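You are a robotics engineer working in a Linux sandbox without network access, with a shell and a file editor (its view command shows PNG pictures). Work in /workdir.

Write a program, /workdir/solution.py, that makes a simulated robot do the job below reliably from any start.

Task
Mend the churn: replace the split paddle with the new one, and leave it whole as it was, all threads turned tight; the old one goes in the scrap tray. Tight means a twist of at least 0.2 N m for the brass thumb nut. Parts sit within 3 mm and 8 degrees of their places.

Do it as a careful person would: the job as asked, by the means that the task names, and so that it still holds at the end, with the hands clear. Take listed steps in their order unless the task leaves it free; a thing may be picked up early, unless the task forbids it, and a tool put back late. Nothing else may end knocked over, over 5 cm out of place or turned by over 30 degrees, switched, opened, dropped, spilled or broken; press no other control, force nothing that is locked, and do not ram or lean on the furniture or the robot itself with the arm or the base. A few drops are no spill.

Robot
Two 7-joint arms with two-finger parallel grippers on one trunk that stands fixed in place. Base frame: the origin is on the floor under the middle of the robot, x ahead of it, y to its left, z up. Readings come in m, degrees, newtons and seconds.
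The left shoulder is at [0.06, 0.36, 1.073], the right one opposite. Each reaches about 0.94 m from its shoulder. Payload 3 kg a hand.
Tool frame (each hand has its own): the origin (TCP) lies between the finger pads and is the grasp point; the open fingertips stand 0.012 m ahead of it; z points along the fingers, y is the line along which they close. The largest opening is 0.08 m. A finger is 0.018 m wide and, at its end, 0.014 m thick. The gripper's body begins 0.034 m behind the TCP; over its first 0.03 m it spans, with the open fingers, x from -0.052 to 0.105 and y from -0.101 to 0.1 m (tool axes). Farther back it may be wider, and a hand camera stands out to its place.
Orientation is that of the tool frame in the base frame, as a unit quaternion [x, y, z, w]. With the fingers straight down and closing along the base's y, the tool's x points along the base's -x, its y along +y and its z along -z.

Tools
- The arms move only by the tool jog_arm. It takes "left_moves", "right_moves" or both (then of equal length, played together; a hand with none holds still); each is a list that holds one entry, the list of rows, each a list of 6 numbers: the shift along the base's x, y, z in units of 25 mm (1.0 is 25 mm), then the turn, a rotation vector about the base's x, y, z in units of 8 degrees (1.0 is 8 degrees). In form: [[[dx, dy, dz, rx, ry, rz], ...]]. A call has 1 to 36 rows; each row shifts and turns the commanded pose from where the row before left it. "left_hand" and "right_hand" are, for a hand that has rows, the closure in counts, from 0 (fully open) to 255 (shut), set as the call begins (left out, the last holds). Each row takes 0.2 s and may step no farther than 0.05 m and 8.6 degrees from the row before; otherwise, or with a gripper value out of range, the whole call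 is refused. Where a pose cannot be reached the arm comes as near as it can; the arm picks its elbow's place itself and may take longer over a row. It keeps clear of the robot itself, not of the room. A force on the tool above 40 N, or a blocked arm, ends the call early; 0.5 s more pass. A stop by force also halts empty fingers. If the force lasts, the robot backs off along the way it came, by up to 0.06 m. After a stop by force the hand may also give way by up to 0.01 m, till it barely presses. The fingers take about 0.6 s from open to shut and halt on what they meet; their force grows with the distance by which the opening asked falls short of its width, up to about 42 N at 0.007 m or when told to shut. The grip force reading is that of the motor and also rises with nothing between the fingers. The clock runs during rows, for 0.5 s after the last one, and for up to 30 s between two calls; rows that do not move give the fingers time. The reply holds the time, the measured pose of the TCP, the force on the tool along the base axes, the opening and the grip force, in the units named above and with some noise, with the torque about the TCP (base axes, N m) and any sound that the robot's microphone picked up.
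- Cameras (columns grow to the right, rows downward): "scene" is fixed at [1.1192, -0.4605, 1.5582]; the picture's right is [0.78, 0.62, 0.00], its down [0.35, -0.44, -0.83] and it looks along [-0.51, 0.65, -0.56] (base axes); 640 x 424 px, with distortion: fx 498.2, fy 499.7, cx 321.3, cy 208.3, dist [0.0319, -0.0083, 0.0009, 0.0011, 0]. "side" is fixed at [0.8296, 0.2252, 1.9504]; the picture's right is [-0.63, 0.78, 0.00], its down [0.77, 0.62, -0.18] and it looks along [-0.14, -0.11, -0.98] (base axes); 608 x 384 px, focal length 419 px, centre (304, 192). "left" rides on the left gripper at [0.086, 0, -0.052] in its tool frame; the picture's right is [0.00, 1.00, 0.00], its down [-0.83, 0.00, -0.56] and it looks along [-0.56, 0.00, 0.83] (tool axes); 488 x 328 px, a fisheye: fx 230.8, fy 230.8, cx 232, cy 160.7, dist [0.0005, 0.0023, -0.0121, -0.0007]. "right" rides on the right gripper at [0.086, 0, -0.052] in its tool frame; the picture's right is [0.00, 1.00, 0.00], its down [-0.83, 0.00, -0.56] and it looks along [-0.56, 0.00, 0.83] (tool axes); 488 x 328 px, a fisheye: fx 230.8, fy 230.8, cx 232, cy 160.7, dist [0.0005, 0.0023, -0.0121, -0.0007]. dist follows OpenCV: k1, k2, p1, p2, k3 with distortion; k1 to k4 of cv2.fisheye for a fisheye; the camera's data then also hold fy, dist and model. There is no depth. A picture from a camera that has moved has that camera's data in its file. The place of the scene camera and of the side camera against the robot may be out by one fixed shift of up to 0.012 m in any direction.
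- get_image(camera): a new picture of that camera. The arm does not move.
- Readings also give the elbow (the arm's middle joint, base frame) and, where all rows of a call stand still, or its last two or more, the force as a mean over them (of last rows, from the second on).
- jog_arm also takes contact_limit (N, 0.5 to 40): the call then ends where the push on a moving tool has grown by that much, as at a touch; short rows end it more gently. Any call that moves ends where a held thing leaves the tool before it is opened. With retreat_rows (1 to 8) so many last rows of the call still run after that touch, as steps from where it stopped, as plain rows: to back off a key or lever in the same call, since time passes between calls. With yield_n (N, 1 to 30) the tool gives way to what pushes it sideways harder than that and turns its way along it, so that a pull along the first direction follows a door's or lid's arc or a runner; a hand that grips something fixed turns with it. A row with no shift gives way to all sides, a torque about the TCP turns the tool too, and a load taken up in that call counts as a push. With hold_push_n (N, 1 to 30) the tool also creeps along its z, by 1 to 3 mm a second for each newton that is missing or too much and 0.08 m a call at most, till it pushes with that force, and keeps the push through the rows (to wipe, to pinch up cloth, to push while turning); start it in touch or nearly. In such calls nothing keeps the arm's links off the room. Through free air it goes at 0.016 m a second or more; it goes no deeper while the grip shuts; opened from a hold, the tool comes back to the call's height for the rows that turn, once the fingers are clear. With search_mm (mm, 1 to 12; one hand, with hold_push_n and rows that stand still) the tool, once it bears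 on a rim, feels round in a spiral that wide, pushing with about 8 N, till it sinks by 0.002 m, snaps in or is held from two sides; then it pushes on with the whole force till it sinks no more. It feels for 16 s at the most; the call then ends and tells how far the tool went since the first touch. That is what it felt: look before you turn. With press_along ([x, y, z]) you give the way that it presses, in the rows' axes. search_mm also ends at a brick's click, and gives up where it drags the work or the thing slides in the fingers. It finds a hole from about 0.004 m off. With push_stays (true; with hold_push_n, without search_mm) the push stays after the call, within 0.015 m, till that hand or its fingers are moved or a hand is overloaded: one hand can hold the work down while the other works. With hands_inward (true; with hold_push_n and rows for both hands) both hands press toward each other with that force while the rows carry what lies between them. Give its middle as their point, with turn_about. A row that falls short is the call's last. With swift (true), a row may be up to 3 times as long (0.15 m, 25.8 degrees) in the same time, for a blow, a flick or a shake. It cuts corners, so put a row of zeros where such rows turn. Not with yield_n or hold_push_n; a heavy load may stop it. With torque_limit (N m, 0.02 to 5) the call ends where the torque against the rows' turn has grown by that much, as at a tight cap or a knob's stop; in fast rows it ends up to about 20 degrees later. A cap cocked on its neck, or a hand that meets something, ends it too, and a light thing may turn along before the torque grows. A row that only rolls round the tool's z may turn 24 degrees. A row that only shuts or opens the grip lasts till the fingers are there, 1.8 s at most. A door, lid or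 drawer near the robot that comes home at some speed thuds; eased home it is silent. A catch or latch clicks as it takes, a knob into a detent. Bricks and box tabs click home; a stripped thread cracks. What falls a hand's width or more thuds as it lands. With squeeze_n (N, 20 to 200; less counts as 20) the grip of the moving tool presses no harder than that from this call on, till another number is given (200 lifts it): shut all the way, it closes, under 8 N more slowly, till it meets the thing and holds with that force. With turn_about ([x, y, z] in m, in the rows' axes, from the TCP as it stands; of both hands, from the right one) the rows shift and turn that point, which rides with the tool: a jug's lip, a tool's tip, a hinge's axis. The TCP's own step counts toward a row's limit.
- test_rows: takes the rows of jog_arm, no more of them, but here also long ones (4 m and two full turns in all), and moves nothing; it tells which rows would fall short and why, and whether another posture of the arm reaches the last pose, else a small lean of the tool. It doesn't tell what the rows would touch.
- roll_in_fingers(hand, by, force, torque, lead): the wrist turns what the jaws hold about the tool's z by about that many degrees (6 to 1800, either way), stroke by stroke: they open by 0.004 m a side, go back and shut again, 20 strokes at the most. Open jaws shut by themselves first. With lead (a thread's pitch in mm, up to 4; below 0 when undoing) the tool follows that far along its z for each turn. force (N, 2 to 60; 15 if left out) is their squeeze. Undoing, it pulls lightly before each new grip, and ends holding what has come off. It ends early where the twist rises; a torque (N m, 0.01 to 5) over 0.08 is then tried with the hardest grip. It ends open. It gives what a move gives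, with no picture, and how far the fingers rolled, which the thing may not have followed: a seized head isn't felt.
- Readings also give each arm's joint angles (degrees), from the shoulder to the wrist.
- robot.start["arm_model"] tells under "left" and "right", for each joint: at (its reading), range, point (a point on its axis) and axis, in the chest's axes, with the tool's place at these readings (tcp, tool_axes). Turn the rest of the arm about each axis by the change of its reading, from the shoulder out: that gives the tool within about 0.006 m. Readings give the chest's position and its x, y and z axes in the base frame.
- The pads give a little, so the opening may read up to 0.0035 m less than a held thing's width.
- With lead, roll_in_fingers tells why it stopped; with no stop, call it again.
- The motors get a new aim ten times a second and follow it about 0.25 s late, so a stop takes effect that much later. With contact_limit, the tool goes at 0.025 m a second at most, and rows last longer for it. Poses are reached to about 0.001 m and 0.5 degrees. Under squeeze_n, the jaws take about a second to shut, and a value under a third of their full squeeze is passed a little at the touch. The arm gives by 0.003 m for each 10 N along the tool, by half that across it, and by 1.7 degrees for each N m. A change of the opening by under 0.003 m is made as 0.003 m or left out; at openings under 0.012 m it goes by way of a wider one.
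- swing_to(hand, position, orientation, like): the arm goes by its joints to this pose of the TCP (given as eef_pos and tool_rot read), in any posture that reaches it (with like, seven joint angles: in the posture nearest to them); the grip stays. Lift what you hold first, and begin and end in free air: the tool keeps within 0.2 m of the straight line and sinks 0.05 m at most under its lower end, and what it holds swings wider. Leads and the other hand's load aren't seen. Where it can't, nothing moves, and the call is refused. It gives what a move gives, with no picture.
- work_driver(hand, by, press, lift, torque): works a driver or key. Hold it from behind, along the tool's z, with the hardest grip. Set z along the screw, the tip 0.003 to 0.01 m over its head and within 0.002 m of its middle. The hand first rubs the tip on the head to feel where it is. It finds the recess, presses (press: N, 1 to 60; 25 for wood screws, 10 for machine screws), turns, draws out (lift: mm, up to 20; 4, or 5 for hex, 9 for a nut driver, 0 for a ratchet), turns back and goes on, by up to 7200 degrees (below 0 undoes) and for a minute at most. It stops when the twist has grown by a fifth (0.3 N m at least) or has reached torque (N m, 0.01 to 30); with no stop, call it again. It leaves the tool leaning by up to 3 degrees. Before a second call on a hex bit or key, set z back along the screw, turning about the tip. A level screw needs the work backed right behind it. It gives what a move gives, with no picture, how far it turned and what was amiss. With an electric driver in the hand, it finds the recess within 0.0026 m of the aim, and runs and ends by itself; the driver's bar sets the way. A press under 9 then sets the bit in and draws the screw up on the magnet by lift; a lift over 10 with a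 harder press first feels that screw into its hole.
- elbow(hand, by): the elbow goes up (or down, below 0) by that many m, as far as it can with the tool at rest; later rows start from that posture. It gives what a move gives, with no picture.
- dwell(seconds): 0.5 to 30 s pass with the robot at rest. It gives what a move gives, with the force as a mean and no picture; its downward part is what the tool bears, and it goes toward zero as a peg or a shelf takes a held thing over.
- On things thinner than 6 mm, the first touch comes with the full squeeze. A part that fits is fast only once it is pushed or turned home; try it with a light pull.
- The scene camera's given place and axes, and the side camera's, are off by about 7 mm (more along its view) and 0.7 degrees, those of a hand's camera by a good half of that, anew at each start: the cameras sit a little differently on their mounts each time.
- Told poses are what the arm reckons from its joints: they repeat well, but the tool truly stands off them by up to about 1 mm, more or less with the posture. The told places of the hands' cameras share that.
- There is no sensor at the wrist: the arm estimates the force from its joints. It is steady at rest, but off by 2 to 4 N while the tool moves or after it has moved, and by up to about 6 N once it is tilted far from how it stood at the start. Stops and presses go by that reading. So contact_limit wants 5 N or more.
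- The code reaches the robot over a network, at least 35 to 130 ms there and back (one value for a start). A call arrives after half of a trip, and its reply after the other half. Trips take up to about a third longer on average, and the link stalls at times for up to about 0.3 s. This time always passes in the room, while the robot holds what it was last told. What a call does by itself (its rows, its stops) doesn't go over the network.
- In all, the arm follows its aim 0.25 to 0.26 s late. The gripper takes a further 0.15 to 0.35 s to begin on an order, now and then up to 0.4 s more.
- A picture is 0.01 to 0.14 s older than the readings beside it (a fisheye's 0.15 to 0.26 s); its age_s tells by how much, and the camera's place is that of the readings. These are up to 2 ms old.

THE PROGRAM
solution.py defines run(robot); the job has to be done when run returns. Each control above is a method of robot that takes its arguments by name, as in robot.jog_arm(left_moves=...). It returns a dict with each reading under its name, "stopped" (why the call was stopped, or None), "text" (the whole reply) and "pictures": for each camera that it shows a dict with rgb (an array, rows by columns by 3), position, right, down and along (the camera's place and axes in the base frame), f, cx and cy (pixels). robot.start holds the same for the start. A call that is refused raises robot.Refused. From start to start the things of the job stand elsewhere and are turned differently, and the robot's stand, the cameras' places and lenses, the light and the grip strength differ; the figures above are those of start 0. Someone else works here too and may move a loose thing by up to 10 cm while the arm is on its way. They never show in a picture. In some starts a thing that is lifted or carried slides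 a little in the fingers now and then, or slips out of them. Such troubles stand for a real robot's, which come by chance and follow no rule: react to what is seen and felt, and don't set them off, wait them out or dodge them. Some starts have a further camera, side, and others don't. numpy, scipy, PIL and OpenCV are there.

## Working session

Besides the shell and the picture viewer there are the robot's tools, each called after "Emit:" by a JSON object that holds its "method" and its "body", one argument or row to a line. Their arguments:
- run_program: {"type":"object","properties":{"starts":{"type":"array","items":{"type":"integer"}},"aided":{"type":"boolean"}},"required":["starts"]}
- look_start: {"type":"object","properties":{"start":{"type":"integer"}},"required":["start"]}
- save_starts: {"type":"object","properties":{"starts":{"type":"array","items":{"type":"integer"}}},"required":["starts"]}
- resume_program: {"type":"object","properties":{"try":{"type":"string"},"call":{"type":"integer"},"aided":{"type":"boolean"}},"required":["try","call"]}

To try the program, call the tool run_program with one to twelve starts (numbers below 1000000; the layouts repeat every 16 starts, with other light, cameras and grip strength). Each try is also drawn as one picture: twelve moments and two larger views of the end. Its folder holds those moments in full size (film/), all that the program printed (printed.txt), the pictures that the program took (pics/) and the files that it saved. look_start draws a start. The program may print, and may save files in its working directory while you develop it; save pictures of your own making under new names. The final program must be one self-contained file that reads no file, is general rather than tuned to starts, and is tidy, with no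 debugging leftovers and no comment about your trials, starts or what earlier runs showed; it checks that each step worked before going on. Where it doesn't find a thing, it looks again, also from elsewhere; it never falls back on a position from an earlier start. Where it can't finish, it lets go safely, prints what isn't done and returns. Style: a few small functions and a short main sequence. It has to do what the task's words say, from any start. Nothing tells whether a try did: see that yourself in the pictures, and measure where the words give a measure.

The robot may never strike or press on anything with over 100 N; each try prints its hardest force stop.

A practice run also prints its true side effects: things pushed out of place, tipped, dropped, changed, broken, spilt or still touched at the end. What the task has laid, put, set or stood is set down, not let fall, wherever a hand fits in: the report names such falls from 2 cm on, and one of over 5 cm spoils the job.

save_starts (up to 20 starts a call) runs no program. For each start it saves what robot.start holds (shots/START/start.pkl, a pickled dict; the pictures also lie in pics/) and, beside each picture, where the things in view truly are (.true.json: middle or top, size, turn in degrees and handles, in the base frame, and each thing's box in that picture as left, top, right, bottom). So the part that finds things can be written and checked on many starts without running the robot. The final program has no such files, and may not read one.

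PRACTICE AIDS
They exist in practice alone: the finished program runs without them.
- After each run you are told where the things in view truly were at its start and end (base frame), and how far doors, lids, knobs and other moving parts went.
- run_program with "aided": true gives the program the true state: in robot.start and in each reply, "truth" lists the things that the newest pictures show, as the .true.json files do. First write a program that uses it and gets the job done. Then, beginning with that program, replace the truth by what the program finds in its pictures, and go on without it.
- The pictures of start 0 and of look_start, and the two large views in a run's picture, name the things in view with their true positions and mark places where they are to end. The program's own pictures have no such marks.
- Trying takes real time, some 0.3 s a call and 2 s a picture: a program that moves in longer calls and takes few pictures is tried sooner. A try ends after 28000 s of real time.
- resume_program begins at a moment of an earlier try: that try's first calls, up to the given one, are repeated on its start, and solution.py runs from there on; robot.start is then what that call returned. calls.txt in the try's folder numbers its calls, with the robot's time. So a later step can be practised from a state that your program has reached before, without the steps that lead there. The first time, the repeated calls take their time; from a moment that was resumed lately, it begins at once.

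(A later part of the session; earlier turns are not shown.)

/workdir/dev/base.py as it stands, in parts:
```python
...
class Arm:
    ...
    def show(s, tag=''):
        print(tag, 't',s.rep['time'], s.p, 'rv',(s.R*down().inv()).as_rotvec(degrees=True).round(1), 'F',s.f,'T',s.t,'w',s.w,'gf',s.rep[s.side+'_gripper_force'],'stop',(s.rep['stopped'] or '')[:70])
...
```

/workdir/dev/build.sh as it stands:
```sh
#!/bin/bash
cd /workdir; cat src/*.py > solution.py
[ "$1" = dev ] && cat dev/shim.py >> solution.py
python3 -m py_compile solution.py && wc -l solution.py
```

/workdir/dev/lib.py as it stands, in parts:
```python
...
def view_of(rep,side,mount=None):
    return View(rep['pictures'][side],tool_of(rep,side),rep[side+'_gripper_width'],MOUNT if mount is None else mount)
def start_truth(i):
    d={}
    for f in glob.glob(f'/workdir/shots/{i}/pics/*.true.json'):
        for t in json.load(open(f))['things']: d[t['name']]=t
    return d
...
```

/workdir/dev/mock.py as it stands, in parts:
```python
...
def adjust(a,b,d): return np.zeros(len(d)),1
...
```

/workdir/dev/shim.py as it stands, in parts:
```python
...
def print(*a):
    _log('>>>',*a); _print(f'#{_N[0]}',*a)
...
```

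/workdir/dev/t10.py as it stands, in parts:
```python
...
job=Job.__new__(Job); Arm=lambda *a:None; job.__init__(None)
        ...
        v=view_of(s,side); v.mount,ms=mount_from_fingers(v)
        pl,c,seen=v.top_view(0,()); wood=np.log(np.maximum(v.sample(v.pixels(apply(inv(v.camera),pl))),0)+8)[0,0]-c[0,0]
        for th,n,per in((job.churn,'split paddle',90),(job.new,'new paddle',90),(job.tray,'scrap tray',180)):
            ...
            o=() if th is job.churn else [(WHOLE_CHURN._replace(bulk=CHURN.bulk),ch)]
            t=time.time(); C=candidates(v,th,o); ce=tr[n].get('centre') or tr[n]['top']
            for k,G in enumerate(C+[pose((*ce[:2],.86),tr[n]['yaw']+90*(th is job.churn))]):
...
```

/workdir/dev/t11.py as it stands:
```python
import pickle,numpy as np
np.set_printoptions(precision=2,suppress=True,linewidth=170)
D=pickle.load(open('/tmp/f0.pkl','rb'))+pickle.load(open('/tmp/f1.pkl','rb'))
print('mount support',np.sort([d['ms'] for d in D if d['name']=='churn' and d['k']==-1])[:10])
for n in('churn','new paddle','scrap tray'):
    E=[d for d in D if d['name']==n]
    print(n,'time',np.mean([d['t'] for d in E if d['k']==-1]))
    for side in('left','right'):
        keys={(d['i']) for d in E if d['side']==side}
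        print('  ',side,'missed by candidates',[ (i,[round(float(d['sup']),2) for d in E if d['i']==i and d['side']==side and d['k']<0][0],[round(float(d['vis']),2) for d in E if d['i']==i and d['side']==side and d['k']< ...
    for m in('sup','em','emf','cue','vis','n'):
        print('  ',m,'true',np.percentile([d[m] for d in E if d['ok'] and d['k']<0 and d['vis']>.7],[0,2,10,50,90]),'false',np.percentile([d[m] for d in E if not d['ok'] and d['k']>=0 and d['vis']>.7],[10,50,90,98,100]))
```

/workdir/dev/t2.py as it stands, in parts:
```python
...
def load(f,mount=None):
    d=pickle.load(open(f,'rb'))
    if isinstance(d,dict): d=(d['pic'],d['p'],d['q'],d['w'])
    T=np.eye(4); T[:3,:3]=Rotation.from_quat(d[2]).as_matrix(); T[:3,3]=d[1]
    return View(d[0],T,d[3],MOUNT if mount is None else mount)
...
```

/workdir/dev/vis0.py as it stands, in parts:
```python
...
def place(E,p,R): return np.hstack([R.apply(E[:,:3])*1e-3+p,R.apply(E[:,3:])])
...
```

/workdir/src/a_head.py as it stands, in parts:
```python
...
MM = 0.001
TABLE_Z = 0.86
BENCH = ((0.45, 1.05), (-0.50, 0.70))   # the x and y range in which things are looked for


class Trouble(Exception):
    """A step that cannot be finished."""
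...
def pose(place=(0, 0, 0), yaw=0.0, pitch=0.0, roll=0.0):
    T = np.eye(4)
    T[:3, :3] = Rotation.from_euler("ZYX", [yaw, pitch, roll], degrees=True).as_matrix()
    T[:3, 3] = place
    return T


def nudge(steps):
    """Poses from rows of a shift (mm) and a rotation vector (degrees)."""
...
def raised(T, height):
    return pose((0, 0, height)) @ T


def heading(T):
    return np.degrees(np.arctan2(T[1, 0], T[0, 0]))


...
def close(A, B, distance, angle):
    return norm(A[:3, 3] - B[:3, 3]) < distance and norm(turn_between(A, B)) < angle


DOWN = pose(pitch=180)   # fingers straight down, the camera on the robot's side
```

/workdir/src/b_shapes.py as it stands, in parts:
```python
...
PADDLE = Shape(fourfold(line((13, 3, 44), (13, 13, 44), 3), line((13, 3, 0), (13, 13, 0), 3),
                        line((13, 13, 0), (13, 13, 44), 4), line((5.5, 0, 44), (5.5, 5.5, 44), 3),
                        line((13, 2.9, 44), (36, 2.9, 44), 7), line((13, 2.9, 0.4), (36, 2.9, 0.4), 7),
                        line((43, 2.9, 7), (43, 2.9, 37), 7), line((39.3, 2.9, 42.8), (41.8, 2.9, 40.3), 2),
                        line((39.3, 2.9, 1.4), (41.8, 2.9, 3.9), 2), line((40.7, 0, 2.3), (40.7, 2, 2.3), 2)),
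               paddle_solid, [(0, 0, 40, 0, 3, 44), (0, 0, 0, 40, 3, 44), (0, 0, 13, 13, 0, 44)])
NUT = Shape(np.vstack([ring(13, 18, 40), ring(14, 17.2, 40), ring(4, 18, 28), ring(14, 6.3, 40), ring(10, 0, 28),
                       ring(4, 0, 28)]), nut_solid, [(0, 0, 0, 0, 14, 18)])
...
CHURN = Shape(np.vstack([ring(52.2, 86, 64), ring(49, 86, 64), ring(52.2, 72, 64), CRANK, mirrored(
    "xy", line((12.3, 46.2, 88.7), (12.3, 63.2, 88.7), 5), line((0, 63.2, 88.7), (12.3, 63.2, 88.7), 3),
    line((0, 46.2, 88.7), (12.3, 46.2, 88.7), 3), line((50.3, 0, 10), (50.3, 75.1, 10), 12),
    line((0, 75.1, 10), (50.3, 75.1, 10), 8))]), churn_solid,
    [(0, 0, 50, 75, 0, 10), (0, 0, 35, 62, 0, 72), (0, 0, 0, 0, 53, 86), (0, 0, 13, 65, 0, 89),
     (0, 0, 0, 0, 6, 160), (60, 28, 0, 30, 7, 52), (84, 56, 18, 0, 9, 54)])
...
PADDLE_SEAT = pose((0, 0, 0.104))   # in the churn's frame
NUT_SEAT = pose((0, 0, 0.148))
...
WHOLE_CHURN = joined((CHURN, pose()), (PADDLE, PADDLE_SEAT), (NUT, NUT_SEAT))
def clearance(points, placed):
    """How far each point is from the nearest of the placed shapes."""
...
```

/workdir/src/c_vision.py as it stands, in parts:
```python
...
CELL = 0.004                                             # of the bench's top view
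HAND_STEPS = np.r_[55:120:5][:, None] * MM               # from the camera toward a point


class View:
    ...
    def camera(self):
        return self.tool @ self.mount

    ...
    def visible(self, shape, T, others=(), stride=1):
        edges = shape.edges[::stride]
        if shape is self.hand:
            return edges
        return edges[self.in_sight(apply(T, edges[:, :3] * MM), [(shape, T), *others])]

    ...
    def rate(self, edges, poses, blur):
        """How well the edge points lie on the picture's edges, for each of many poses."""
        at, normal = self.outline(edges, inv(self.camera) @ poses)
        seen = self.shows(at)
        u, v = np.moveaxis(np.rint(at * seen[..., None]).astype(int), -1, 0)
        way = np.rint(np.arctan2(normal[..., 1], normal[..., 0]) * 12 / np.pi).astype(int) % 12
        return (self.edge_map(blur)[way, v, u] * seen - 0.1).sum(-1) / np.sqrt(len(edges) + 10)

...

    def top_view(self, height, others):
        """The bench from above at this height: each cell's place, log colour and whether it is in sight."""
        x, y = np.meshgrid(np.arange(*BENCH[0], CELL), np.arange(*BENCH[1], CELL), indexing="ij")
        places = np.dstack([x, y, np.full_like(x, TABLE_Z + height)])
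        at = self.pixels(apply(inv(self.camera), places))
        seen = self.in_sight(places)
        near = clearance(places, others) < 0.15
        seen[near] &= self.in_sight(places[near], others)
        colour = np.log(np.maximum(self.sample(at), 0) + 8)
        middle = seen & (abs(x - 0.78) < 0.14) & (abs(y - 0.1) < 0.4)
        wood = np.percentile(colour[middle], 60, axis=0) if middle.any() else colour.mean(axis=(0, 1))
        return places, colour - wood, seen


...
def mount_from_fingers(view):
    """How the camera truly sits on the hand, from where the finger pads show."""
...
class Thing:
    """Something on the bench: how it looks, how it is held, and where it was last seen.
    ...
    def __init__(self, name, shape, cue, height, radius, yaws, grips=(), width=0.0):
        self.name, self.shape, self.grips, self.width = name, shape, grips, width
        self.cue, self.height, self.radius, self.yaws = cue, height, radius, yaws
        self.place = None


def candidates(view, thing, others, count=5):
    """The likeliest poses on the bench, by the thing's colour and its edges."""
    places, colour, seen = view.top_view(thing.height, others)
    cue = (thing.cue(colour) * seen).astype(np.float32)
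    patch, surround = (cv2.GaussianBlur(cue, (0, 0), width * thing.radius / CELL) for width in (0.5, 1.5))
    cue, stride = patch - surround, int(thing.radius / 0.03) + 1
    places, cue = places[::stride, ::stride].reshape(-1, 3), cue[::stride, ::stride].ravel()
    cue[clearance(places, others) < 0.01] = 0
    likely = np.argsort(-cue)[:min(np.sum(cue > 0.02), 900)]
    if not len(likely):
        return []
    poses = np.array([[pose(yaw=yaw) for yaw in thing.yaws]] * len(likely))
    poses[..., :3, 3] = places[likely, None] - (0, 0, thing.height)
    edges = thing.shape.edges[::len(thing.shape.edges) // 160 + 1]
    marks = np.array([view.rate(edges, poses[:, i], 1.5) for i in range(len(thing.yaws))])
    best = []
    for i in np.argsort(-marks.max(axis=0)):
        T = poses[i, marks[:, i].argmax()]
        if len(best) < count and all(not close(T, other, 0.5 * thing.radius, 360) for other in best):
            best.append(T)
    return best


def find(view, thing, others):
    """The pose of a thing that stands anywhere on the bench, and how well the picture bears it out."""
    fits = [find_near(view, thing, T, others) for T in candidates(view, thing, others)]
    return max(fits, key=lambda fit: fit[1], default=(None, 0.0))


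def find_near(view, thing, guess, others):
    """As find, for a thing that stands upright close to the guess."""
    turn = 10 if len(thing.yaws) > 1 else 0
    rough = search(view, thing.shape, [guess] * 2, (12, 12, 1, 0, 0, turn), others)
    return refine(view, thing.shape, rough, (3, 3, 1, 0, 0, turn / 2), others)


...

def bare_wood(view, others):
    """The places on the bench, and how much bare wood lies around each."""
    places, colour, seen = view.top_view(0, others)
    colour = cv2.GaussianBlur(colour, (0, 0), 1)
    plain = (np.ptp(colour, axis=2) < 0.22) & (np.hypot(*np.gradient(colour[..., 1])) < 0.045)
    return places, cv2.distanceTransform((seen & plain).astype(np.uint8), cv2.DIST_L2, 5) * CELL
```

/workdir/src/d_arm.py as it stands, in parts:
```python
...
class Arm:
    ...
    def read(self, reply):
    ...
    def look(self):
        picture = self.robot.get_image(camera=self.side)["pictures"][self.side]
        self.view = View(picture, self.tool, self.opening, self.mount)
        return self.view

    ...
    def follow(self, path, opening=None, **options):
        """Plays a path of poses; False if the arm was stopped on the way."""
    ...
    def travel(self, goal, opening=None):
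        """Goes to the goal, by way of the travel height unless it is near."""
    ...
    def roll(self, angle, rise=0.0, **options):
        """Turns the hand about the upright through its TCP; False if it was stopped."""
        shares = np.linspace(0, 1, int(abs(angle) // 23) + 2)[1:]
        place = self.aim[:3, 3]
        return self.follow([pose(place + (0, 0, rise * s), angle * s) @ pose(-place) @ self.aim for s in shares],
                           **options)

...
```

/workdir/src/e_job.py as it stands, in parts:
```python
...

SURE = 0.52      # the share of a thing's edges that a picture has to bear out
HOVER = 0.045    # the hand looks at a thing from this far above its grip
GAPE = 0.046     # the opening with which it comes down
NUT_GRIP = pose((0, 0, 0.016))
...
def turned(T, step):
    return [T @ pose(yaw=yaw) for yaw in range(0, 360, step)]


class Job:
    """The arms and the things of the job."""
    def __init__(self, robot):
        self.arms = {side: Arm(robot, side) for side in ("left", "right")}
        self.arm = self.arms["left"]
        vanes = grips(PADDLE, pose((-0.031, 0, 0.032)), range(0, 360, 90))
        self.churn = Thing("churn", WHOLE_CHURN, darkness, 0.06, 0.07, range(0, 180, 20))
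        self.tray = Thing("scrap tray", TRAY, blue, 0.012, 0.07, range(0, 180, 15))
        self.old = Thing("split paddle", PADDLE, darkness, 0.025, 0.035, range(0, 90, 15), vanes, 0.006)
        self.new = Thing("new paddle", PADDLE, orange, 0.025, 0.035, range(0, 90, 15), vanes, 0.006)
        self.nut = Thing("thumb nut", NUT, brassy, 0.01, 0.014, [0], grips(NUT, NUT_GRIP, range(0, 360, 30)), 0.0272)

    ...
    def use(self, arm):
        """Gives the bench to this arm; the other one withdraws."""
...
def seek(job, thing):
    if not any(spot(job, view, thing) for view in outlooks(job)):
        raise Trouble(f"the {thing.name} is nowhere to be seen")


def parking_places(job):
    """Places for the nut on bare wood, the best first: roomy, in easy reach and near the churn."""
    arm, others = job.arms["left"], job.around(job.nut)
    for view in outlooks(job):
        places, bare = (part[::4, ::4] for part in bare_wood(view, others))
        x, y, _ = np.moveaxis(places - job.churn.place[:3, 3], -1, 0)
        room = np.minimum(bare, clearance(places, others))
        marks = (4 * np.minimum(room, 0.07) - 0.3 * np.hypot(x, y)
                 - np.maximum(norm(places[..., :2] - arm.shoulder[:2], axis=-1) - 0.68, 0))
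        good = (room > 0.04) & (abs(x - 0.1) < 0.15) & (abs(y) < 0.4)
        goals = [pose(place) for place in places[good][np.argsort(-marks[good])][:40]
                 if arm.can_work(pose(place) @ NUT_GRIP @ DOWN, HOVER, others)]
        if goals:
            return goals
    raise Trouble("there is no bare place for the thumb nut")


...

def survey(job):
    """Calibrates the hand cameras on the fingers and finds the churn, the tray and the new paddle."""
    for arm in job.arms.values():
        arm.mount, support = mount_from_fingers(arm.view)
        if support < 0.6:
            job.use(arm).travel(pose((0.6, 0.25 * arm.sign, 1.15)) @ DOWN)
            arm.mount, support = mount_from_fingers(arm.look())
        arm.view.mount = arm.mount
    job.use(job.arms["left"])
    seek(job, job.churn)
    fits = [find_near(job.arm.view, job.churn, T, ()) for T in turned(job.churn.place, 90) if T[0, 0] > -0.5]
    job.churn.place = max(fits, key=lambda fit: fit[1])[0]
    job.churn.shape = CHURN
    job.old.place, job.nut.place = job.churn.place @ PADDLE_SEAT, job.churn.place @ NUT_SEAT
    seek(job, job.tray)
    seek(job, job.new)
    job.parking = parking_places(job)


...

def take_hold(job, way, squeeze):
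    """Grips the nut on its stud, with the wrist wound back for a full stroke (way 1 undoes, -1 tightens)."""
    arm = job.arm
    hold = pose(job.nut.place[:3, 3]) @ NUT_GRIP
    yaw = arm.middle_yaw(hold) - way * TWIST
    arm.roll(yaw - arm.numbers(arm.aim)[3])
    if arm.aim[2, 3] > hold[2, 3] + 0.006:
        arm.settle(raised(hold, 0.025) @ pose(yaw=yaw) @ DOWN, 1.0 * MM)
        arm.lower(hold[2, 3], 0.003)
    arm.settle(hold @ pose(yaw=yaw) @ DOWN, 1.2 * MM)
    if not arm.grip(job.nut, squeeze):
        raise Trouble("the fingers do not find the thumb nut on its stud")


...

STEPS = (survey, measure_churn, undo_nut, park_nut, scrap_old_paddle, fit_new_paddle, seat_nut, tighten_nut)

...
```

View /workdir/view/a.png

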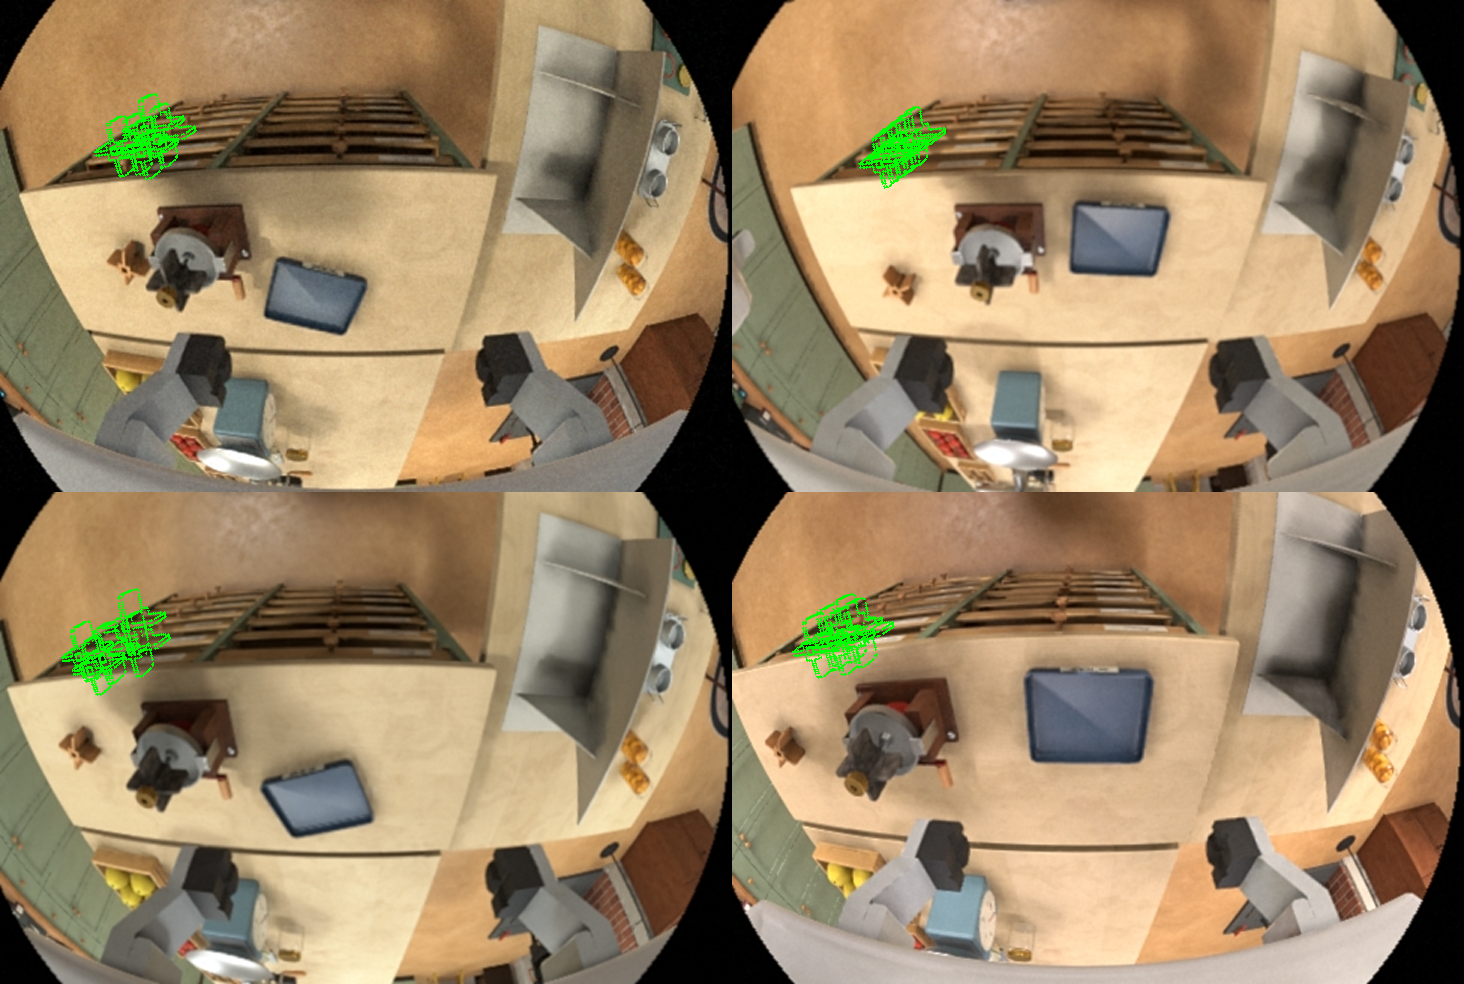

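```bash
cd /workdir; python3 - <<'E'
p='src/c_vision.py'; s=open(p).read()
a=s.index('def candidates'); b=s.index('def find(view')
s=s[:a]+'''def candidates(view, thing, others):
    """Likely poses on the bench: at each patch of the thing's colour, the one that fits its edges best."""
    places, colour, seen = view.top_view(thing.area, thing.height, others)
    cue = (thing.cue(colour) * seen).astype(np.float32)
    patch, surround = (cv2.GaussianBlur(cue, (0, 0), width * thing.radius / CELL) for width in (0.5, 1.5))
    stride = int(thing.radius / 0.04) + 1
    places, cue = places[::stride, ::stride], (patch - surround)[::stride, ::stride]
    cue[clearance(places, others) < 0.01] = 0
    edges = thing.shape.edges[::len(thing.shape.edges) // 160 + 1]
    for _ in range(4):
        if cue.max() < 0.015:
            return
        off = norm(places - places[cue == cue.max()][0], axis=-1) / thing.radius
        cue[off < 1.1] = 0
        feet = places[off < 0.7] - (0, 0, thing.height)
        poses = np.array([[pose(yaw=yaw) for yaw in thing.yaws]] * len(feet))
        poses[..., :3, 3] = feet[:, None]
        middle = [pose(feet.mean(axis=0), yaw) for yaw in thing.yaws]
        marks = [view.rate(view.visible(thing.shape, T, others, len(thing.shape.edges) // 320 + 1), poses[:, i], 1.5)
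                 for i, T in enumerate(middle)]
        yield poses[np.unravel_index(np.argmax(np.transpose(marks)), poses.shape[:2])]


'''+s[b:]
s=s.replace("    edges = thing.shape.edges[::len(thing.shape.edges) // 160 + 1]\n    for _ in range(4)","    for _ in range(4)")
s=s.replace('''    def top_view(self, height, others):
        """The bench from above at this height: each cell's place, log colour and whether it is in sight."""
        x, y = np.meshgrid(np.arange(*BENCH[0], CELL), np.arange(*BENCH[1], CELL), indexing="ij")''','''    def top_view(self, area, height, others):
        """An area from above at this height: each cell's place, log colour and whether it is in sight."""
        x, y = np.meshgrid(np.arange(*area[0], CELL), np.arange(*area[1], CELL), indexing="ij")''')
s=s.replace("        self.place = None\n","        self.area, self.place = WORKSPACE, None\n")
s=s.replace("def bare_wood(view, others):","def bare_wood(view, area, others):").replace("view.top_view(0, others)","view.top_view(area, 0, others)")
open(p,'w').write(s)
p='src/a_head.py'; s=open(p).read()
s=s.replace('''BENCH = ((0.45, 1.05), (-0.50, 0.70))   # the x and y range in which things are looked for
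''','''WORKSPACE = np.array([(0.50, 0.95), (-0.40, 0.50)])   # the x and y range in which the churn is looked for
BENCH = np.array([(-0.10, 0.30), (-0.46, 0.46)])      # the bench's top, counted from the churn
''')
open(p,'w').write(s)
p='dev/t10.py'; s=open(p).read()
s=s.replace("v.top_view(0,())","v.top_view(WORKSPACE,0,())").replace("C=candidates(v,th,o)","th.area=WORKSPACE if th is job.churn else BENCH+ch[:2,3:]; C=list(candidates(v,th,o))")
open(p,'w').write(s)
E
(python3 dev/t10.py 0 & python3 dev/t10.py 1; wait); python3 dev/t11.py
```

```text
mount support [0.64 0.78 0.84 0.84 0.86 0.86 0.88 0.89 0.89 0.89]
churn time 1.0393719861381931
   left missed by candidates [(2, 0.73, 1.0), (4, 0.74, 1.0), (10, 0.66, 1.0), (41, 0.74, 1.0), (49, 0.68, 0.95), (64, 0.64, 1.0)]
   right missed by candidates [(1, 0.68, 1.0), (2, 0.75, 1.0), (3, 0.76, 1.0), (4, 0.58, 0.99), (7, 0.63, 1.0), (10, 0.74, 1.0), (11, 0.75, 1.0), (14, 0.74, 1.0), (15, 0.74, 1.0), (16, 0.64, 1.0), (17, 0.79, 1.0), (18, 0.78, 1.0), (21, 0.77, 1.0), (31, 0.65, 1.0)]
   sup true [0.58 0.61 0.63 0.72 0.77] false [0.19 0.28 0.34 0.41 0.61]
   em true [0.48 0.49 0.52 0.57 0.61] false [0.17 0.21 0.26 0.33 0.51]
   emf true [0.65 0.68 0.69 0.74 0.77] false [0.24 0.3  0.38 0.47 0.66]
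   cue true [0.57 0.68 0.74 0.9  0.97] false [0.48 0.76 0.97 1.   1.  ]
   vis true [0.95 1.   1.   1.   1.  ] false [1. 1. 1. 1. 1.]
   n true [327.   450.34 512.   525.   546.  ] false [512.  540.5 556.  561.  588. ]
new paddle time 0.6575161579408144
   left missed by candidates [(24, 0.32, 0.88), (29, 0.47, 0.81), (35, 0.53, 0.99), (67, 0.41, 0.93), (73, 0.51, 0.82)]
   right missed by candidates []
   sup true [0.32 0.57 0.66 0.77 0.84] false [0.19 0.31 0.49 0.58 0.6 ]
   em true [0.24 0.35 0.4  0.49 0.55] false [0.19 0.24 0.33 0.36 0.37]
   emf true [0.33 0.51 0.57 0.66 0.72] false [0.27 0.35 0.44 0.48 0.51]
   cue true [0.35 0.5  0.7  0.96 1.  ] false [0.2  0.4  0.74 0.92 1.  ]
   vis true [0.74 0.88 0.98 1.   1.  ] false [0.84 0.96 1.   1.   1.  ]
   n true [130.   173.44 195.6  221.   232.  ] false [164. 207. 222. 228. 242.]
scrap tray time 0.9432901504792666
   left missed by candidates [(65, 0.82, 1.0)]
   right missed by candidates []
   sup true [0.5  0.54 0.61 0.72 0.85] false [0.27 0.46 0.65 0.75 0.88]
   em true [0.53 0.55 0.6  0.75 0.81] false [0.27 0.44 0.63 0.67 0.73]
   emf true [0.66 0.68 0.75 0.92 0.96] false [0.36 0.58 0.84 0.89 0.93]
   cue true [0.01 0.66 0.77 0.93 0.98] false [0.27 0.71 0.83 0.89 0.96]
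   vis true [0.87 0.9  0.94 1.   1.  ] false [0.95 1.   1.   1.   1.  ]
   n true [117. 122. 132. 156. 156.] false [131. 156. 156. 156. 156.]
```

```bash
cd /workdir; python3 - <<'E'
p='src/c_vision.py'; s=open(p).read()
a=s.index('def candidates'); b=s.index('def find(view')
s=s[:a]+'''def candidates(view, thing, others, count=4):
    """The likeliest poses on the bench: where the thing's colour stands out and its edges fit best."""
    places, colour, seen = view.top_view(thing.area, thing.height, others)
    cue = (thing.cue(colour) * seen).astype(np.float32)
    patch, surround = (cv2.GaussianBlur(cue, (0, 0), width * thing.radius / CELL) for width in (0.5, 2))
    stride = int(thing.radius / 0.04) + 1
    places, cue = places[::stride, ::stride].reshape(-1, 3), (patch - surround)[::stride, ::stride].ravel()
    cue[clearance(places, others) < 0.01] = 0
    likely = np.argsort(-cue)[:min(np.sum(cue > max(0.015, 0.3 * cue.max())), 900)]
    if not len(likely):
        return []
    poses = np.array([[pose(yaw=yaw) for yaw in thing.yaws]] * len(likely))
    poses[..., :3, 3] = places[likely, None] - (0, 0, thing.height)
    stride = len(thing.shape.edges) // 320 + 1
    marks = np.array([view.rate(view.visible(thing.shape, T, (), stride), poses[:, i], 1.5)
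                      for i, T in enumerate(poses[0])])
    best = []
    for i in np.argsort(-marks.max(axis=0)):
        T = poses[i, marks[:, i].argmax()]
        if len(best) < count and all(not close(T, other, 0.4 * thing.radius, 360) for other in best):
            best.append(T)
    return best


'''+s[b:]
open(p,'w').write(s)
E
(python3 dev/t10.py 0 & python3 dev/t10.py 1; wait); python3 dev/t11.py
```

```text
mount support [0.64 0.78 0.84 0.84 0.86 0.86 0.88 0.89 0.89 0.89]
churn time 1.0621742119914608
   left missed by candidates [(17, 0.75, 1.0), (64, 0.64, 1.0), (65, 0.58, 1.0)]
   right missed by candidates [(4, 0.58, 0.99), (16, 0.64, 1.0), (64, 0.76, 1.0), (65, 0.68, 1.0), (68, 0.76, 1.0)]
   sup true [0.58 0.61 0.63 0.72 0.77] false [0.24 0.29 0.35 0.38 0.41]
   em true [0.48 0.49 0.52 0.57 0.61] false [0.2  0.23 0.26 0.28 0.33]
   emf true [0.65 0.68 0.69 0.74 0.77] false [0.29 0.34 0.38 0.41 0.49]
   cue true [0.57 0.68 0.74 0.9  0.97] false [0.49 0.8  0.97 1.   1.  ]
   vis true [0.95 1.   1.   1.   1.  ] false [1. 1. 1. 1. 1.]
   n true [327.   450.34 512.   525.   546.  ] false [522.   541.   553.   558.82 566.  ]
new paddle time 0.5671991345129515
   left missed by candidates [(24, 0.32, 0.88), (29, 0.47, 0.81), (51, 0.6, 1.0), (67, 0.41, 0.93), (73, 0.51, 0.82)]
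   right missed by candidates []
   sup true [0.32 0.57 0.66 0.77 0.84] false [0.31 0.43 0.53 0.58 0.62]
   em true [0.24 0.35 0.4  0.49 0.55] false [0.24 0.29 0.34 0.36 0.39]
   emf true [0.33 0.51 0.57 0.66 0.72] false [0.33 0.39 0.46 0.49 0.52]
   cue true [0.35 0.5  0.7  0.96 1.  ] false [0.27 0.51 0.77 0.92 0.96]
   vis true [0.74 0.88 0.98 1.   1.  ] false [0.82 0.95 1.   1.   1.  ]
   n true [130.   173.44 195.6  221.   232.  ] false [149.3 191.5 219.7 232.  246. ]
scrap tray time 0.7425757724987833
   left missed by candidates [(65, 0.82, 1.0)]
   right missed by candidates []
   sup true [0.5  0.54 0.61 0.72 0.85] false [0.38 0.57 0.72 0.8  0.91]
   em true [0.53 0.55 0.6  0.75 0.81] false [0.42 0.54 0.64 0.69 0.77]
   emf true [0.66 0.68 0.75 0.92 0.96] false [0.55 0.71 0.86 0.92 0.96]
   cue true [0.01 0.66 0.77 0.93 0.98] false [0.52 0.72 0.85 0.89 0.97]
   vis true [0.87 0.9  0.94 1.   1.  ] false [0.91 1.   1.   1.   1.  ]
   n true [117. 122. 132. 156. 156.] false [128. 156. 156. 156. 156.]
```

```bash
cd /workdir; cat > dev/t13.py <<'E'
import pickle,numpy as np
np.set_printoptions(precision=2,suppress=True,linewidth=170)
D=pickle.load(open('/tmp/f0.pkl','rb'))+pickle.load(open('/tmp/f1.pkl','rb'))
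for n in('churn','new paddle','scrap tray'):
  for key in('sup','em','emf','both'):
    f=(lambda d:d[key]) if key!='both' else (lambda d:(d['sup']+d['emf'])/2)
    B=[]
    for i in range(76):
        for side in('left','right'):
            E=[d for d in D if d['name']==n and d['i']==i and d['side']==side and d['k']>=0]
            if E: B.append(max(E,key=f))
    print(n,key,len(B),'good',np.sort([f(d) for d in B if d['ok']])[:6],'bad',[(d['i'],d['side'][0],round(float(f(d)),2),int(d['err']*1000)) for d in B if not d['ok']])
E
python3 dev/t13.py
```

```text
churn sup 152 good [0.59 0.6  0.61 0.61 0.61 0.61] bad [(4, 'r', 0.46, 464), (16, 'r', 0.34, 280), (17, 'l', 0.35, 310), (64, 'l', 0.33, 199), (64, 'r', 0.38, 271), (65, 'l', 0.33, 203), (65, 'r', 0.39, 360), (68, 'r', 0.34, 160)]
churn em 152 good [0.48 0.48 0.49 0.49 0.49 0.49] bad [(4, 'r', 0.42, 464), (16, 'r', 0.25, 265), (17, 'l', 0.27, 197), (64, 'l', 0.26, 199), (64, 'r', 0.33, 433), (65, 'l', 0.28, 243), (65, 'r', 0.27, 197), (68, 'r', 0.24, 312)]
churn emf 152 good [0.66 0.66 0.67 0.67 0.67 0.67] bad [(4, 'r', 0.62, 464), (16, 'r', 0.36, 265), (17, 'l', 0.35, 197), (64, 'l', 0.35, 199), (64, 'r', 0.45, 433), (65, 'l', 0.36, 203), (65, 'r', 0.36, 197), (68, 'r', 0.35, 160)]
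churn both 152 good [0.64 0.64 0.64 0.64 0.65 0.65] bad [(4, 'r', 0.54, 464), (16, 'r', 0.35, 265), (17, 'l', 0.34, 248), (64, 'l', 0.34, 199), (64, 'r', 0.41, 433), (65, 'l', 0.34, 203), (65, 'r', 0.36, 360), (68, 'r', 0.35, 160)]
new paddle sup 152 good [0.51 0.58 0.59 0.61 0.62 0.64] bad [(24, 'l', 0.46, 21), (29, 'l', 0.48, 3), (51, 'l', 0.49, 399), (67, 'l', 0.45, 43), (73, 'l', 0.53, 32)]
new paddle em 152 good [0.35 0.36 0.36 0.38 0.38 0.39] bad [(24, 'l', 0.36, 21), (29, 'l', 0.34, 4), (37, 'r', 0.49, 191), (51, 'l', 0.3, 23), (67, 'l', 0.34, 46), (73, 'l', 0.32, 8)]
new paddle emf 152 good [0.52 0.52 0.52 0.52 0.53 0.53] bad [(24, 'l', 0.49, 21), (29, 'l', 0.43, 4), (35, 'l', 0.49, 10), (51, 'l', 0.4, 23), (67, 'l', 0.46, 46), (73, 'l', 0.47, 14)]
new paddle both 152 good [0.5  0.55 0.55 0.57 0.59 0.6 ] bad [(24, 'l', 0.47, 21), (29, 'l', 0.46, 3), (51, 'l', 0.44, 23), (67, 'l', 0.44, 43), (73, 'l', 0.49, 14)]
scrap tray sup 151 good [0.51 0.55 0.55 0.57 0.59 0.6 ] bad [(0, 'r', 0.8, 22), (2, 'r', 0.6, 19), (3, 'r', 0.68, 17), (7, 'l', 0.63, 13), (12, 'r', 0.62, 28), (13, 'r', 0.71, 19), (20, 'l', 0.78, 17), (20, 'r', 0.7, 26), (23, 'r', 0.91, 17), (25, 'r', 0.81, 21), (26, 'r', 0.62, 12), (33, 'r', 0.89, 18), (35, 'l', 0.75, 16), (40, 'r', 0.8, 25), (45, 'r', 0.73, 17), (48, 'l', 0.71, 13), (49, 'l', 0.87, 14), (53, 'r', 0.73, 23), (64, 'l', 0.72, 15), (68, 'l', 0.55, 47), (69, 'l', 0.8, 13), (71, 'l', 0.65, 10), (73, 'r', 0.83, 16), (74, 'r', 0.69, 18), (75, 'r', 0.65, 21)]
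scrap tray em 151 good [0.53 0.56 0.56 0.56 0.58 0.58] bad [(25, 'r', 0.66, 21), (42, 'r', 0.57, 23), (45, 'r', 0.6, 17), (46, 'r', 0.57, 19), (58, 'r', 0.6, 25), (65, 'r', 0.65, 24)]
scrap tray emf 151 good [0.68 0.7  0.75 0.76 0.76 0.77] bad [(1, 'r', 0.84, 15), (2, 'r', 0.75, 19), (3, 'r', 0.75, 15), (20, 'l', 0.95, 17), (21, 'r', 0.94, 22), (25, 'r', 0.83, 21), (29, 'r', 0.78, 19), (31, 'r', 0.91, 19), (35, 'r', 0.78, 8), (40, 'r', 0.88, 25), (42, 'r', 0.73, 23), (45, 'r', 0.76, 17), (46, 'r', 0.78, 19), (50, 'r', 0.68, 28), (57, 'r', 0.81, 22), (58, 'r', 0.76, 25), (63, 'r', 0.89, 20), (65, 'r', 0.83, 24), (71, 'l', 0.9, 25), (72, 'r', 0.79, 21), (73, 'r', 0.88, 16), (74, 'r', 0.73, 18)]
scrap tray both 151 good [0.6  0.63 0.65 0.65 0.66 0.66] bad [(1, 'r', 0.74, 15), (2, 'r', 0.67, 19), (20, 'l', 0.87, 17), (23, 'r', 0.91, 17), (25, 'r', 0.82, 21), (33, 'r', 0.79, 18), (35, 'r', 0.68, 8), (40, 'r', 0.84, 25), (45, 'r', 0.75, 17), (46, 'r', 0.62, 19), (58, 'r', 0.69, 25), (65, 'r', 0.73, 24), (73, 'r', 0.85, 16), (74, 'r', 0.71, 18), (75, 'r', 0.77, 21)]
```

```bash
cd /workdir; python3 - <<'E'
p='src/c_vision.py'; s=open(p).read()
s=s.replace("stride = int(thing.radius / 0.04) + 1","stride = int(thing.radius / 0.03) + 1").replace("max(0.015, 0.3 * cue.max())","max(0.015, 0.2 * cue.max())")
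s=s.replace('''    return max(fits, key=lambda fit: fit[1], default=(None, 0.0))
''','''    return max(fits, default=(None, 0.0),
               key=lambda fit: (fit[1] >= SURE, view.rate(view.visible(thing.shape, fit[0], others), fit[0], 0)))
''')
s=s.replace('''HAND_STEPS = np.r_[55:120:5][:, None] * MM               # from the camera toward a point
''','''HAND_STEPS = np.r_[55:120:5][:, None] * MM               # from the camera toward a point
SURE = 0.54                                              # the share of a thing's edges that has to show
''')
open(p,'w').write(s)
p='src/e_job.py'; s=open(p).read()
s=s.replace("SURE = 0.52      # the share of a thing's edges that a picture has to bear out\n","")
s=s.replace("darkness, 0.06, 0.07, range(0, 180, 20))","darkness, 0.06, 0.07, range(0, 360, 20))")
s=s.replace('''    fits = [find_near(job.arm.view, job.churn, T, ()) for T in turned(job.churn.place, 90) if T[0, 0] > -0.5]
    job.churn.place = max(fits, key=lambda fit: fit[1])[0]
    job.churn.shape = CHURN
''','''    fits = [find_near(job.arm.view, job.churn, T, ()) for T in turned(job.churn.place, 90)]
    job.churn.place = max(fits, key=lambda fit: fit[1])[0]
    job.churn.shape = CHURN
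    for thing in (job.tray, job.old, job.new, job.nut):
        thing.area = job.churn.place[:2, 3:] + BENCH
''')
s=s.replace("bare_wood(view, others))","bare_wood(view, job.nut.area, others))").replace("good = (room > 0.04) & (abs(x - 0.1) < 0.15) & (abs(y) < 0.4)","good = (room > 0.04) & (abs(x - 0.1) < 0.15) & (abs(y) < 0.4)")
open(p,'w').write(s)
E
cat > dev/t14.py <<'E'
import sys
exec(open('dev/lib.py').read())
Arm=lambda *a:None
out=[]
for i in range(int(sys.argv[1]),76,2):
    s=pickle.load(open(f'shots/{i}/start.pkl','rb')); tr=start_truth(i)
    for side in('left','right'):
        job=Job(None); job.churn.shape=WHOLE_CHURN
        v=view_of(s,side); v.mount,ms=mount_from_fingers(v)
        T,sup=find(v,job.churn,())
        ce=tr['split paddle']['centre']
        if T is None: print(i,side,'no churn'); continue
        fits=[find_near(v,job.churn,G,()) for G in turned(T,90)]; T2,sup2=max(fits,key=lambda f:f[1])
        e=norm(T[:2,3]-ce[:2])
        if e>.012 or sup<SURE or abs(heading(T2))>5 or abs(heading(T))>5: print(i,side,'churn',round(sup,2),int(e*1000),round(heading(T)),round(heading(T2)),np.round([f[1] for f in fits],2))
        if sup<SURE: continue
        o=[(CHURN,T2),(PADDLE,T2@PADDLE_SEAT),(NUT,T2@NUT_SEAT)]
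        for th,n,per in((job.tray,'scrap tray',180),(job.new,'new paddle',90)):
            th.area=T2[:2,3:]+BENCH
            T,sup=find(v,th,o); ce=tr[n].get('centre') or tr[n]['top']
            if T is None: print(i,side,n,'none'); continue
            e=norm(T[:2,3]-ce[:2]); ey=(heading(T)-tr[n]['yaw']+per/2)%per-per/2
            if e>.014 or abs(ey)>6 or sup<SURE: print(i,side,n,round(sup,2),int(e*1000),round(ey))
            o.append((th.shape,T))
E
(python3 dev/t14.py 0 & python3 dev/t14.py 1; wait)
```

```text
4 right churn 0.43 460 -91 -94 [0.44 0.2  0.35 0.27]
18 right churn 0.74 0 180 0 [0.74 0.69 0.78 0.68]
20 left churn 0.53 4 -179 0 [0.53 0.45 0.6  0.44]
20 right churn 0.68 4 180 0 [0.67 0.55 0.7  0.56]
24 left churn 0.57 2 180 0 [0.57 0.52 0.61 0.53]
24 left new paddle 0.37 17 38
26 right churn 0.72 2 179 0 [0.73 0.64 0.74 0.63]
36 right churn 0.67 2 180 0 [0.66 0.57 0.69 0.58]
38 right churn 0.69 1 -180 0 [0.7  0.6  0.74 0.62]
40 right churn 0.73 3 -180 0 [0.73 0.65 0.77 0.67]
42 right scrap tray 0.43 21 5
46 left churn 0.68 1 -180 0 [0.68 0.58 0.72 0.55]
46 right churn 0.65 4 180 0 [0.64 0.57 0.66 0.57]
48 right churn 0.64 0 -180 1 [0.64 0.63 0.68 0.63]
54 right churn 0.7 2 180 0 [0.7  0.63 0.75 0.62]
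58 right churn 0.71 2 179 -1 [0.7  0.6  0.76 0.62]
62 right scrap tray 0.53 20 90
3 right scrap tray 0.68 15 -90
7 right churn 0.6 3 180 0 [0.59 0.51 0.63 0.51]
19 right churn 0.59 2 -180 1 [0.59 0.5  0.6  0.5 ]
21 right churn 0.72 0 -180 0 [0.72 0.64 0.76 0.64]
25 right churn 0.66 1 -180 0 [0.65 0.6  0.69 0.61]
29 left new paddle 0.39 44 28
29 right churn 0.68 1 -180 0 [0.69 0.6  0.73 0.61]
31 left churn 0.73 1 180 -1 [0.72 0.67 0.76 0.63]
31 right churn 0.6 3 180 1 [0.61 0.53 0.62 0.55]
43 right churn 0.74 3 -179 0 [0.73 0.65 0.78 0.65]
45 right churn 0.71 3 -180 0 [0.71 0.63 0.76 0.64]
51 left scrap tray 0.56 21 0
51 left new paddle 0.39 399 -9
51 right churn 0.6 2 -180 0 [0.6  0.5  0.64 0.5 ]
57 right churn 0.75 1 -180 0 [0.75 0.63 0.78 0.66]
57 right scrap tray 0.77 18 0
59 right churn 0.7 2 -180 0 [0.7  0.61 0.75 0.61]
65 left scrap tray none
65 right churn 0.65 3 -180 1 [0.65 0.6  0.7  0.61]
67 left new paddle 0.39 18 36
67 right churn 0.74 0 -180 0 [0.74 0.62 0.79 0.62]
69 right churn 0.71 1 -180 0 [0.71 0.59 0.76 0.6 ]
71 left scrap tray 0.65 10 90
71 right churn 0.68 9 180 0 [0.68 0.6  0.72 0.61]
71 right scrap tray 0.67 14 0
73 left new paddle 0.43 48 -38
73 right churn 0.73 2 -180 1 [0.74 0.64 0.75 0.65]
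```

```bash
cd /workdir; python3 - <<'E'
p='src/e_job.py'; s=open(p).read()
a=s.index('def survey(job)'); b=s.index('def take_hold')
s=s[:a]+'''def calibrate(job):
    """Finds how each camera sits on its hand, from where the fingers show."""
    for arm in job.arms.values():
        arm.mount, support = mount_from_fingers(arm.view)
        if support < 0.6:
            job.use(arm).travel(pose((0.6, 0.25 * arm.sign, 1.15)) @ DOWN)
            arm.mount, support = mount_from_fingers(arm.look())
        arm.view.mount = arm.mount
    job.use(job.arms["left"])


def place_churn(job, place):
    job.churn.place, job.old.place, job.nut.place = place, place @ PADDLE_SEAT, place @ NUT_SEAT
    for thing in (job.tray, job.old, job.new, job.nut):
        thing.area = place[:2, 3:] + BENCH


def measure_churn(job, whole):
    """Looks at the churn closely from two opposite sides, which also trues up the left camera."""
    arm = job.use(job.arms["left"])
    arm.travel(pose(job.nut.place[:3, 3]) @ raised(NUT_GRIP, 0.04) @ DOWN, GAPE)
    views = [arm.look()]
    churn, _ = find_near(arm.view, whole, whole.place, ())
    arm.roll(-170)
    arm.follow([arm.aim])
    views.append(arm.look())
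    sightings = [(view, view.visible(whole.shape, churn)) for view in views]
    x, support = adjust(sightings, lambda x: [inv(view.tool @ nudge(x[6:]) @ arm.mount) @ churn @ nudge(x[:6])
                                              for view in views], (2, 2, 1, 0, 0, 1, 0.3, 0.3, 0.3, 0.5, 0.5, 0.5))
    if support >= SURE:
        arm.mount = nudge(x[6:]) @ arm.mount
        place_churn(job, churn @ nudge(x[:6]))
    return support >= SURE


def survey(job):
    """Finds the churn, the tray, the new paddle and room for the nut."""
    for _ in range(3):
        job.churn.place = job.old.place = job.nut.place = None
        whole = Thing("churn", WHOLE_CHURN, darkness, 0.06, 0.07, range(0, 360, 20))
        seek(job, whole)
        whole.place = max((find_near(job.arm.view, whole, T, ()) for T in turned(whole.place, 90)),
                          key=lambda fit: fit[1])[0]
        place_churn(job, whole.place)
        seek(job, job.tray)
        seek(job, job.new)
        job.parking = parking_places(job)
        if measure_churn(job, whole):
            return
    raise Trouble("the churn does not show clearly from close by")


'''+s[b:]
s=s.replace('self.churn = Thing("churn", WHOLE_CHURN, darkness,','self.churn = Thing("churn", CHURN, darkness,')
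s=s.replace("STEPS = (survey, measure_churn, undo_nut,","STEPS = (calibrate, survey, undo_nut,")
open(p,'w').write(s)
E
cat dev/mock.py; dev/build.sh dev; python3 dev/mock.py 0 | tail -8
```

```text
import sys,copy
exec(open('dev/lib.py').read())
S0=pickle.load(open('shots/0/start.pkl','rb'))
LAY=[]
for i in range(16):
    tr=start_truth(i); s=pickle.load(open(f'shots/{i}/start.pkl','rb'))
    LAY.append((tr,{k:tool_of(s,k) for k in('left','right')}))
class Mock:
    class Refused(Exception): pass
    def __init__(s,i,rng=None):
        tr,s.T=copy.deepcopy(LAY[i]); s.w={'left':.08,'right':.08}; s.t=0; s.held={}; s.turns=6.7; s.n=0; s.minroom=1; s.pics=0; s.log=[]
        ch=pose((*tr['split paddle']['centre'][:2],.86))
        s.P={'churn':ch,'split paddle':ch@PADDLE_SEAT,'thumb nut':ch@NUT_SEAT,'new paddle':pose((*tr['new paddle']['centre'][:2],.86),tr['new paddle']['yaw']),'scrap tray':pose((*(tr['scrap tray'].get('top') or tr['scrap tray']['centre'])[:2],.86),tr['scrap tray']['yaw'])}
        if rng is not None:
            while 1:
                a=rng.uniform(0,6.28); T=pose(np.array([np.cos(a),np.sin(a),0])*rng.uniform(.03,.1))@s.P['new paddle']@pose(yaw=rng.uniform(0,90)); r=T[:3,3]-ch[:3,3]
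                if -.05<r[0]<.25 and abs(r[1])<.41 and clearance(T[:3,3][None],[(CHURN,ch),(TRAY,s.P['scrap tray'])])[0]>.05: break
            s.P['new paddle']=T
        s.start=dict(s.reply(),arm_model=S0['arm_model'],pictures={'left':0,'right':0}); s.start['chest position']=S0['chest position']
    def reply(s,stopped=None):
        r={'stopped':stopped,'time':s.t,'text':''}
        for k in s.T: r.update({k+'_eef_pos':s.T[k][:3,3].copy(),k+'_tool_rot':Rotation.from_matrix(s.T[k][:3,:3]).as_quat(),k+'_gripper_width':s.w[k]})
        return r
    def get_image(s,camera): s.t+=.6; s.pics+=1; return dict(s.reply(),pictures={camera:0})
    def roll_in_fingers(s,**k): s.t+=10; return dict(s.reply(),**{'fingers rolled':5})
    def jog_arm(s,**k):
        side='left' if 'left_moves' in k else 'right'; rows=np.array(k[side+'_moves'][0]); s.t+=.6; s.n+=1; arm=Arm.__new__(Arm); arm.shoulder=np.array([.06,.36 if side=='left' else -.36,1.073]); arm.sign=1 if side=='left' else -1
        assert 1<=len(rows)<=36
        if side+'_hand' in k:
            w=.08*(1-k[side+'_hand']/255); s.t+=.6*(len(rows)==1)
            if w>.01: s.held.pop(side,None); s.w[side]=w
            else:
                s.w[side]=0
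                for n,T in s.P.items():
                    d=(inv(T)@s.T[side])[:3,3]
                    if n=='thumb nut' and norm(d-[0,0,.016])<.006 or 'paddle' in n and abs(norm(d[:2])-.031)<.004 and abs(d[2]-.032)<.006:
                        s.w[side]=.0272 if 'nut' in n else .006; s.held[side]=(n,inv(s.T[side])@T)
        for r in rows:
            sh,an=norm(r[:3])*.025,norm(r[3:])*8
            if sh>.05 or an>(24 if norm(r[3:5])<.05 and sh<.001 else 8.6): raise s.Refused(f'row {r}')
            s.t+=max(.2,sh/.025 if 'contact_limit' in k else 0)
            T=s.T[side].copy(); T[:3,3]+=r[:3]*.025; T[:3,:3]=Rotation.from_rotvec(r[3:]*8,degrees=True).as_matrix()@T[:3,:3]
            n,H=s.held.get(side,(None,0)); ch=s.P['churn']
            onstud=n=='thumb nut' and norm(s.P[n][:2,3]-ch[:2,3])<.002 and s.P[n][2,3]<1.017
            if onstud:
                if s.turns>0 and r[2]>.1: return s.reply('contact')
                s.turns=max(0,s.turns-r[5]*8/360)
                if s.turns>6.8: s.turns=6.8; return s.reply('torque')
            if n:
                N=T@H; floor=.86
                if norm(N[:2,3]-ch[:2,3])<.003: floor=.964 if 'paddle' in n else 1.0155 if s.turns==0 and abs(r[5])<1 else 1.0
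                elif norm(N[:2,3]-s.P['scrap tray'][:2,3])<.05: floor=.864
                if N[2,3]<floor-1e-4 and r[2]<0:
                    T[2,3]+=floor-N[2,3]; s.T[side]=T; s.P[n]=T@H; return s.reply('contact')
                s.P[n]=N
                if onstud and s.turns>0 and r[5]<0: s.P[n][2,3]=1.008+(6.8-s.turns)*.0011
            s.T[side]=T
            if arm.spare_reach(T)<-.012: s.log.append(('reach',side,round(arm.spare_reach(T),3)))
            if abs(arm.numbers(T)[3]-arm.middle_yaw(T))>160: s.log.append(('twist',side))
            sh={'churn':CHURN,'scrap tray':TRAY,'thumb nut':NUT}
            s.minroom=min(s.minroom,arm.room(T,[(sh.get(m,PADDLE),P) for m,P in s.P.items() if m!=n and norm(P[:3,3]-T[:3,3])>.06 or m=='churn']))
        return s.reply()
class View:
    def __init__(s,p,tool,o,m): s.tool=tool
    def visible(s,*a): return None
def mount_from_fingers(v): return MOUNT,1
def adjust(a,b,d): return np.zeros(len(d)),1
def find(v,t,o): return R.P[t.name].copy(),1
def find_near(v,t,g,o):
    T=min(turned(R.P[t.name],90),key=lambda T:norm(turn_between(T,g))) if t.name!='thumb nut' else pose(R.P[t.name][:3,3],heading(g))
    return T,1*close(T,g,.015,10)
def find_in_hand(v,t,g): return v.tool@inv(g),1
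def bare_wood(v,o):
    x,y=np.meshgrid(np.arange(*BENCH[0],CELL),np.arange(*BENCH[1],CELL),indexing='ij'); c=R.P['churn'][:3,3]
    return np.dstack([x,y,x*0+.86]),np.min([x-c[0]+.09,c[0]+.29-x,.45-abs(y-c[1])],0)
_plan=plan
def plan(job,thing,*a):
    r=_plan(job,thing,*a)
    if thing is job.new: R.choice=(r[0].side,round(np.degrees(np.arccos(-r[1][2,2]))))
    return r
N=int(sys.argv[1]); rng=np.random.default_rng(0) if len(sys.argv)>2 else None
for i in range(N):
    R=Mock(i%16,rng); R.choice=None; rel=(R.P['new paddle']-R.P['churn'])[:2,3]; t=time.time(); run(R)
    print(i,'churn',R.P['churn'][:2,3],'rel',rel.round(3),R.choice,'t %.0f calls %d pics %d room %.3f cpu %.1f'%(R.t,R.n,R.pics,R.minroom,time.time()-t),R.log[:3])
1019 solution.py
```

```bash
cd /workdir; sed -i 's/^def bare_wood(v,o):/def bare_wood(v,a,o):/; s/np.arange(\*BENCH\[0\],CELL),np.arange(\*BENCH\[1\],CELL)/np.arange(*a[0],CELL),np.arange(*a[1],CELL)/' dev/mock.py; python3 dev/mock.py 4 | tail -8
```

```text
The churn is mended.
0 churn [0.73 0.05] rel [ 0.04  -0.152] ('right', 0) t 304 calls 143 pics 14 room 0.010 cpu 1.3 []
The churn is mended.
1 churn [0.73 0.15] rel [ 0.025 -0.125] ('right', 21) t 306 calls 143 pics 14 room 0.010 cpu 1.5 []
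The churn is mended.
2 churn [0.68 0.05] rel [ 0.053 -0.166] ('right', 0) t 303 calls 143 pics 14 room 0.010 cpu 1.3 []
The churn is mended.
3 churn [0.68 0.15] rel [ 0.133 -0.099] ('left', 0) t 293 calls 141 pics 14 room 0.010 cpu 1.3 []
```

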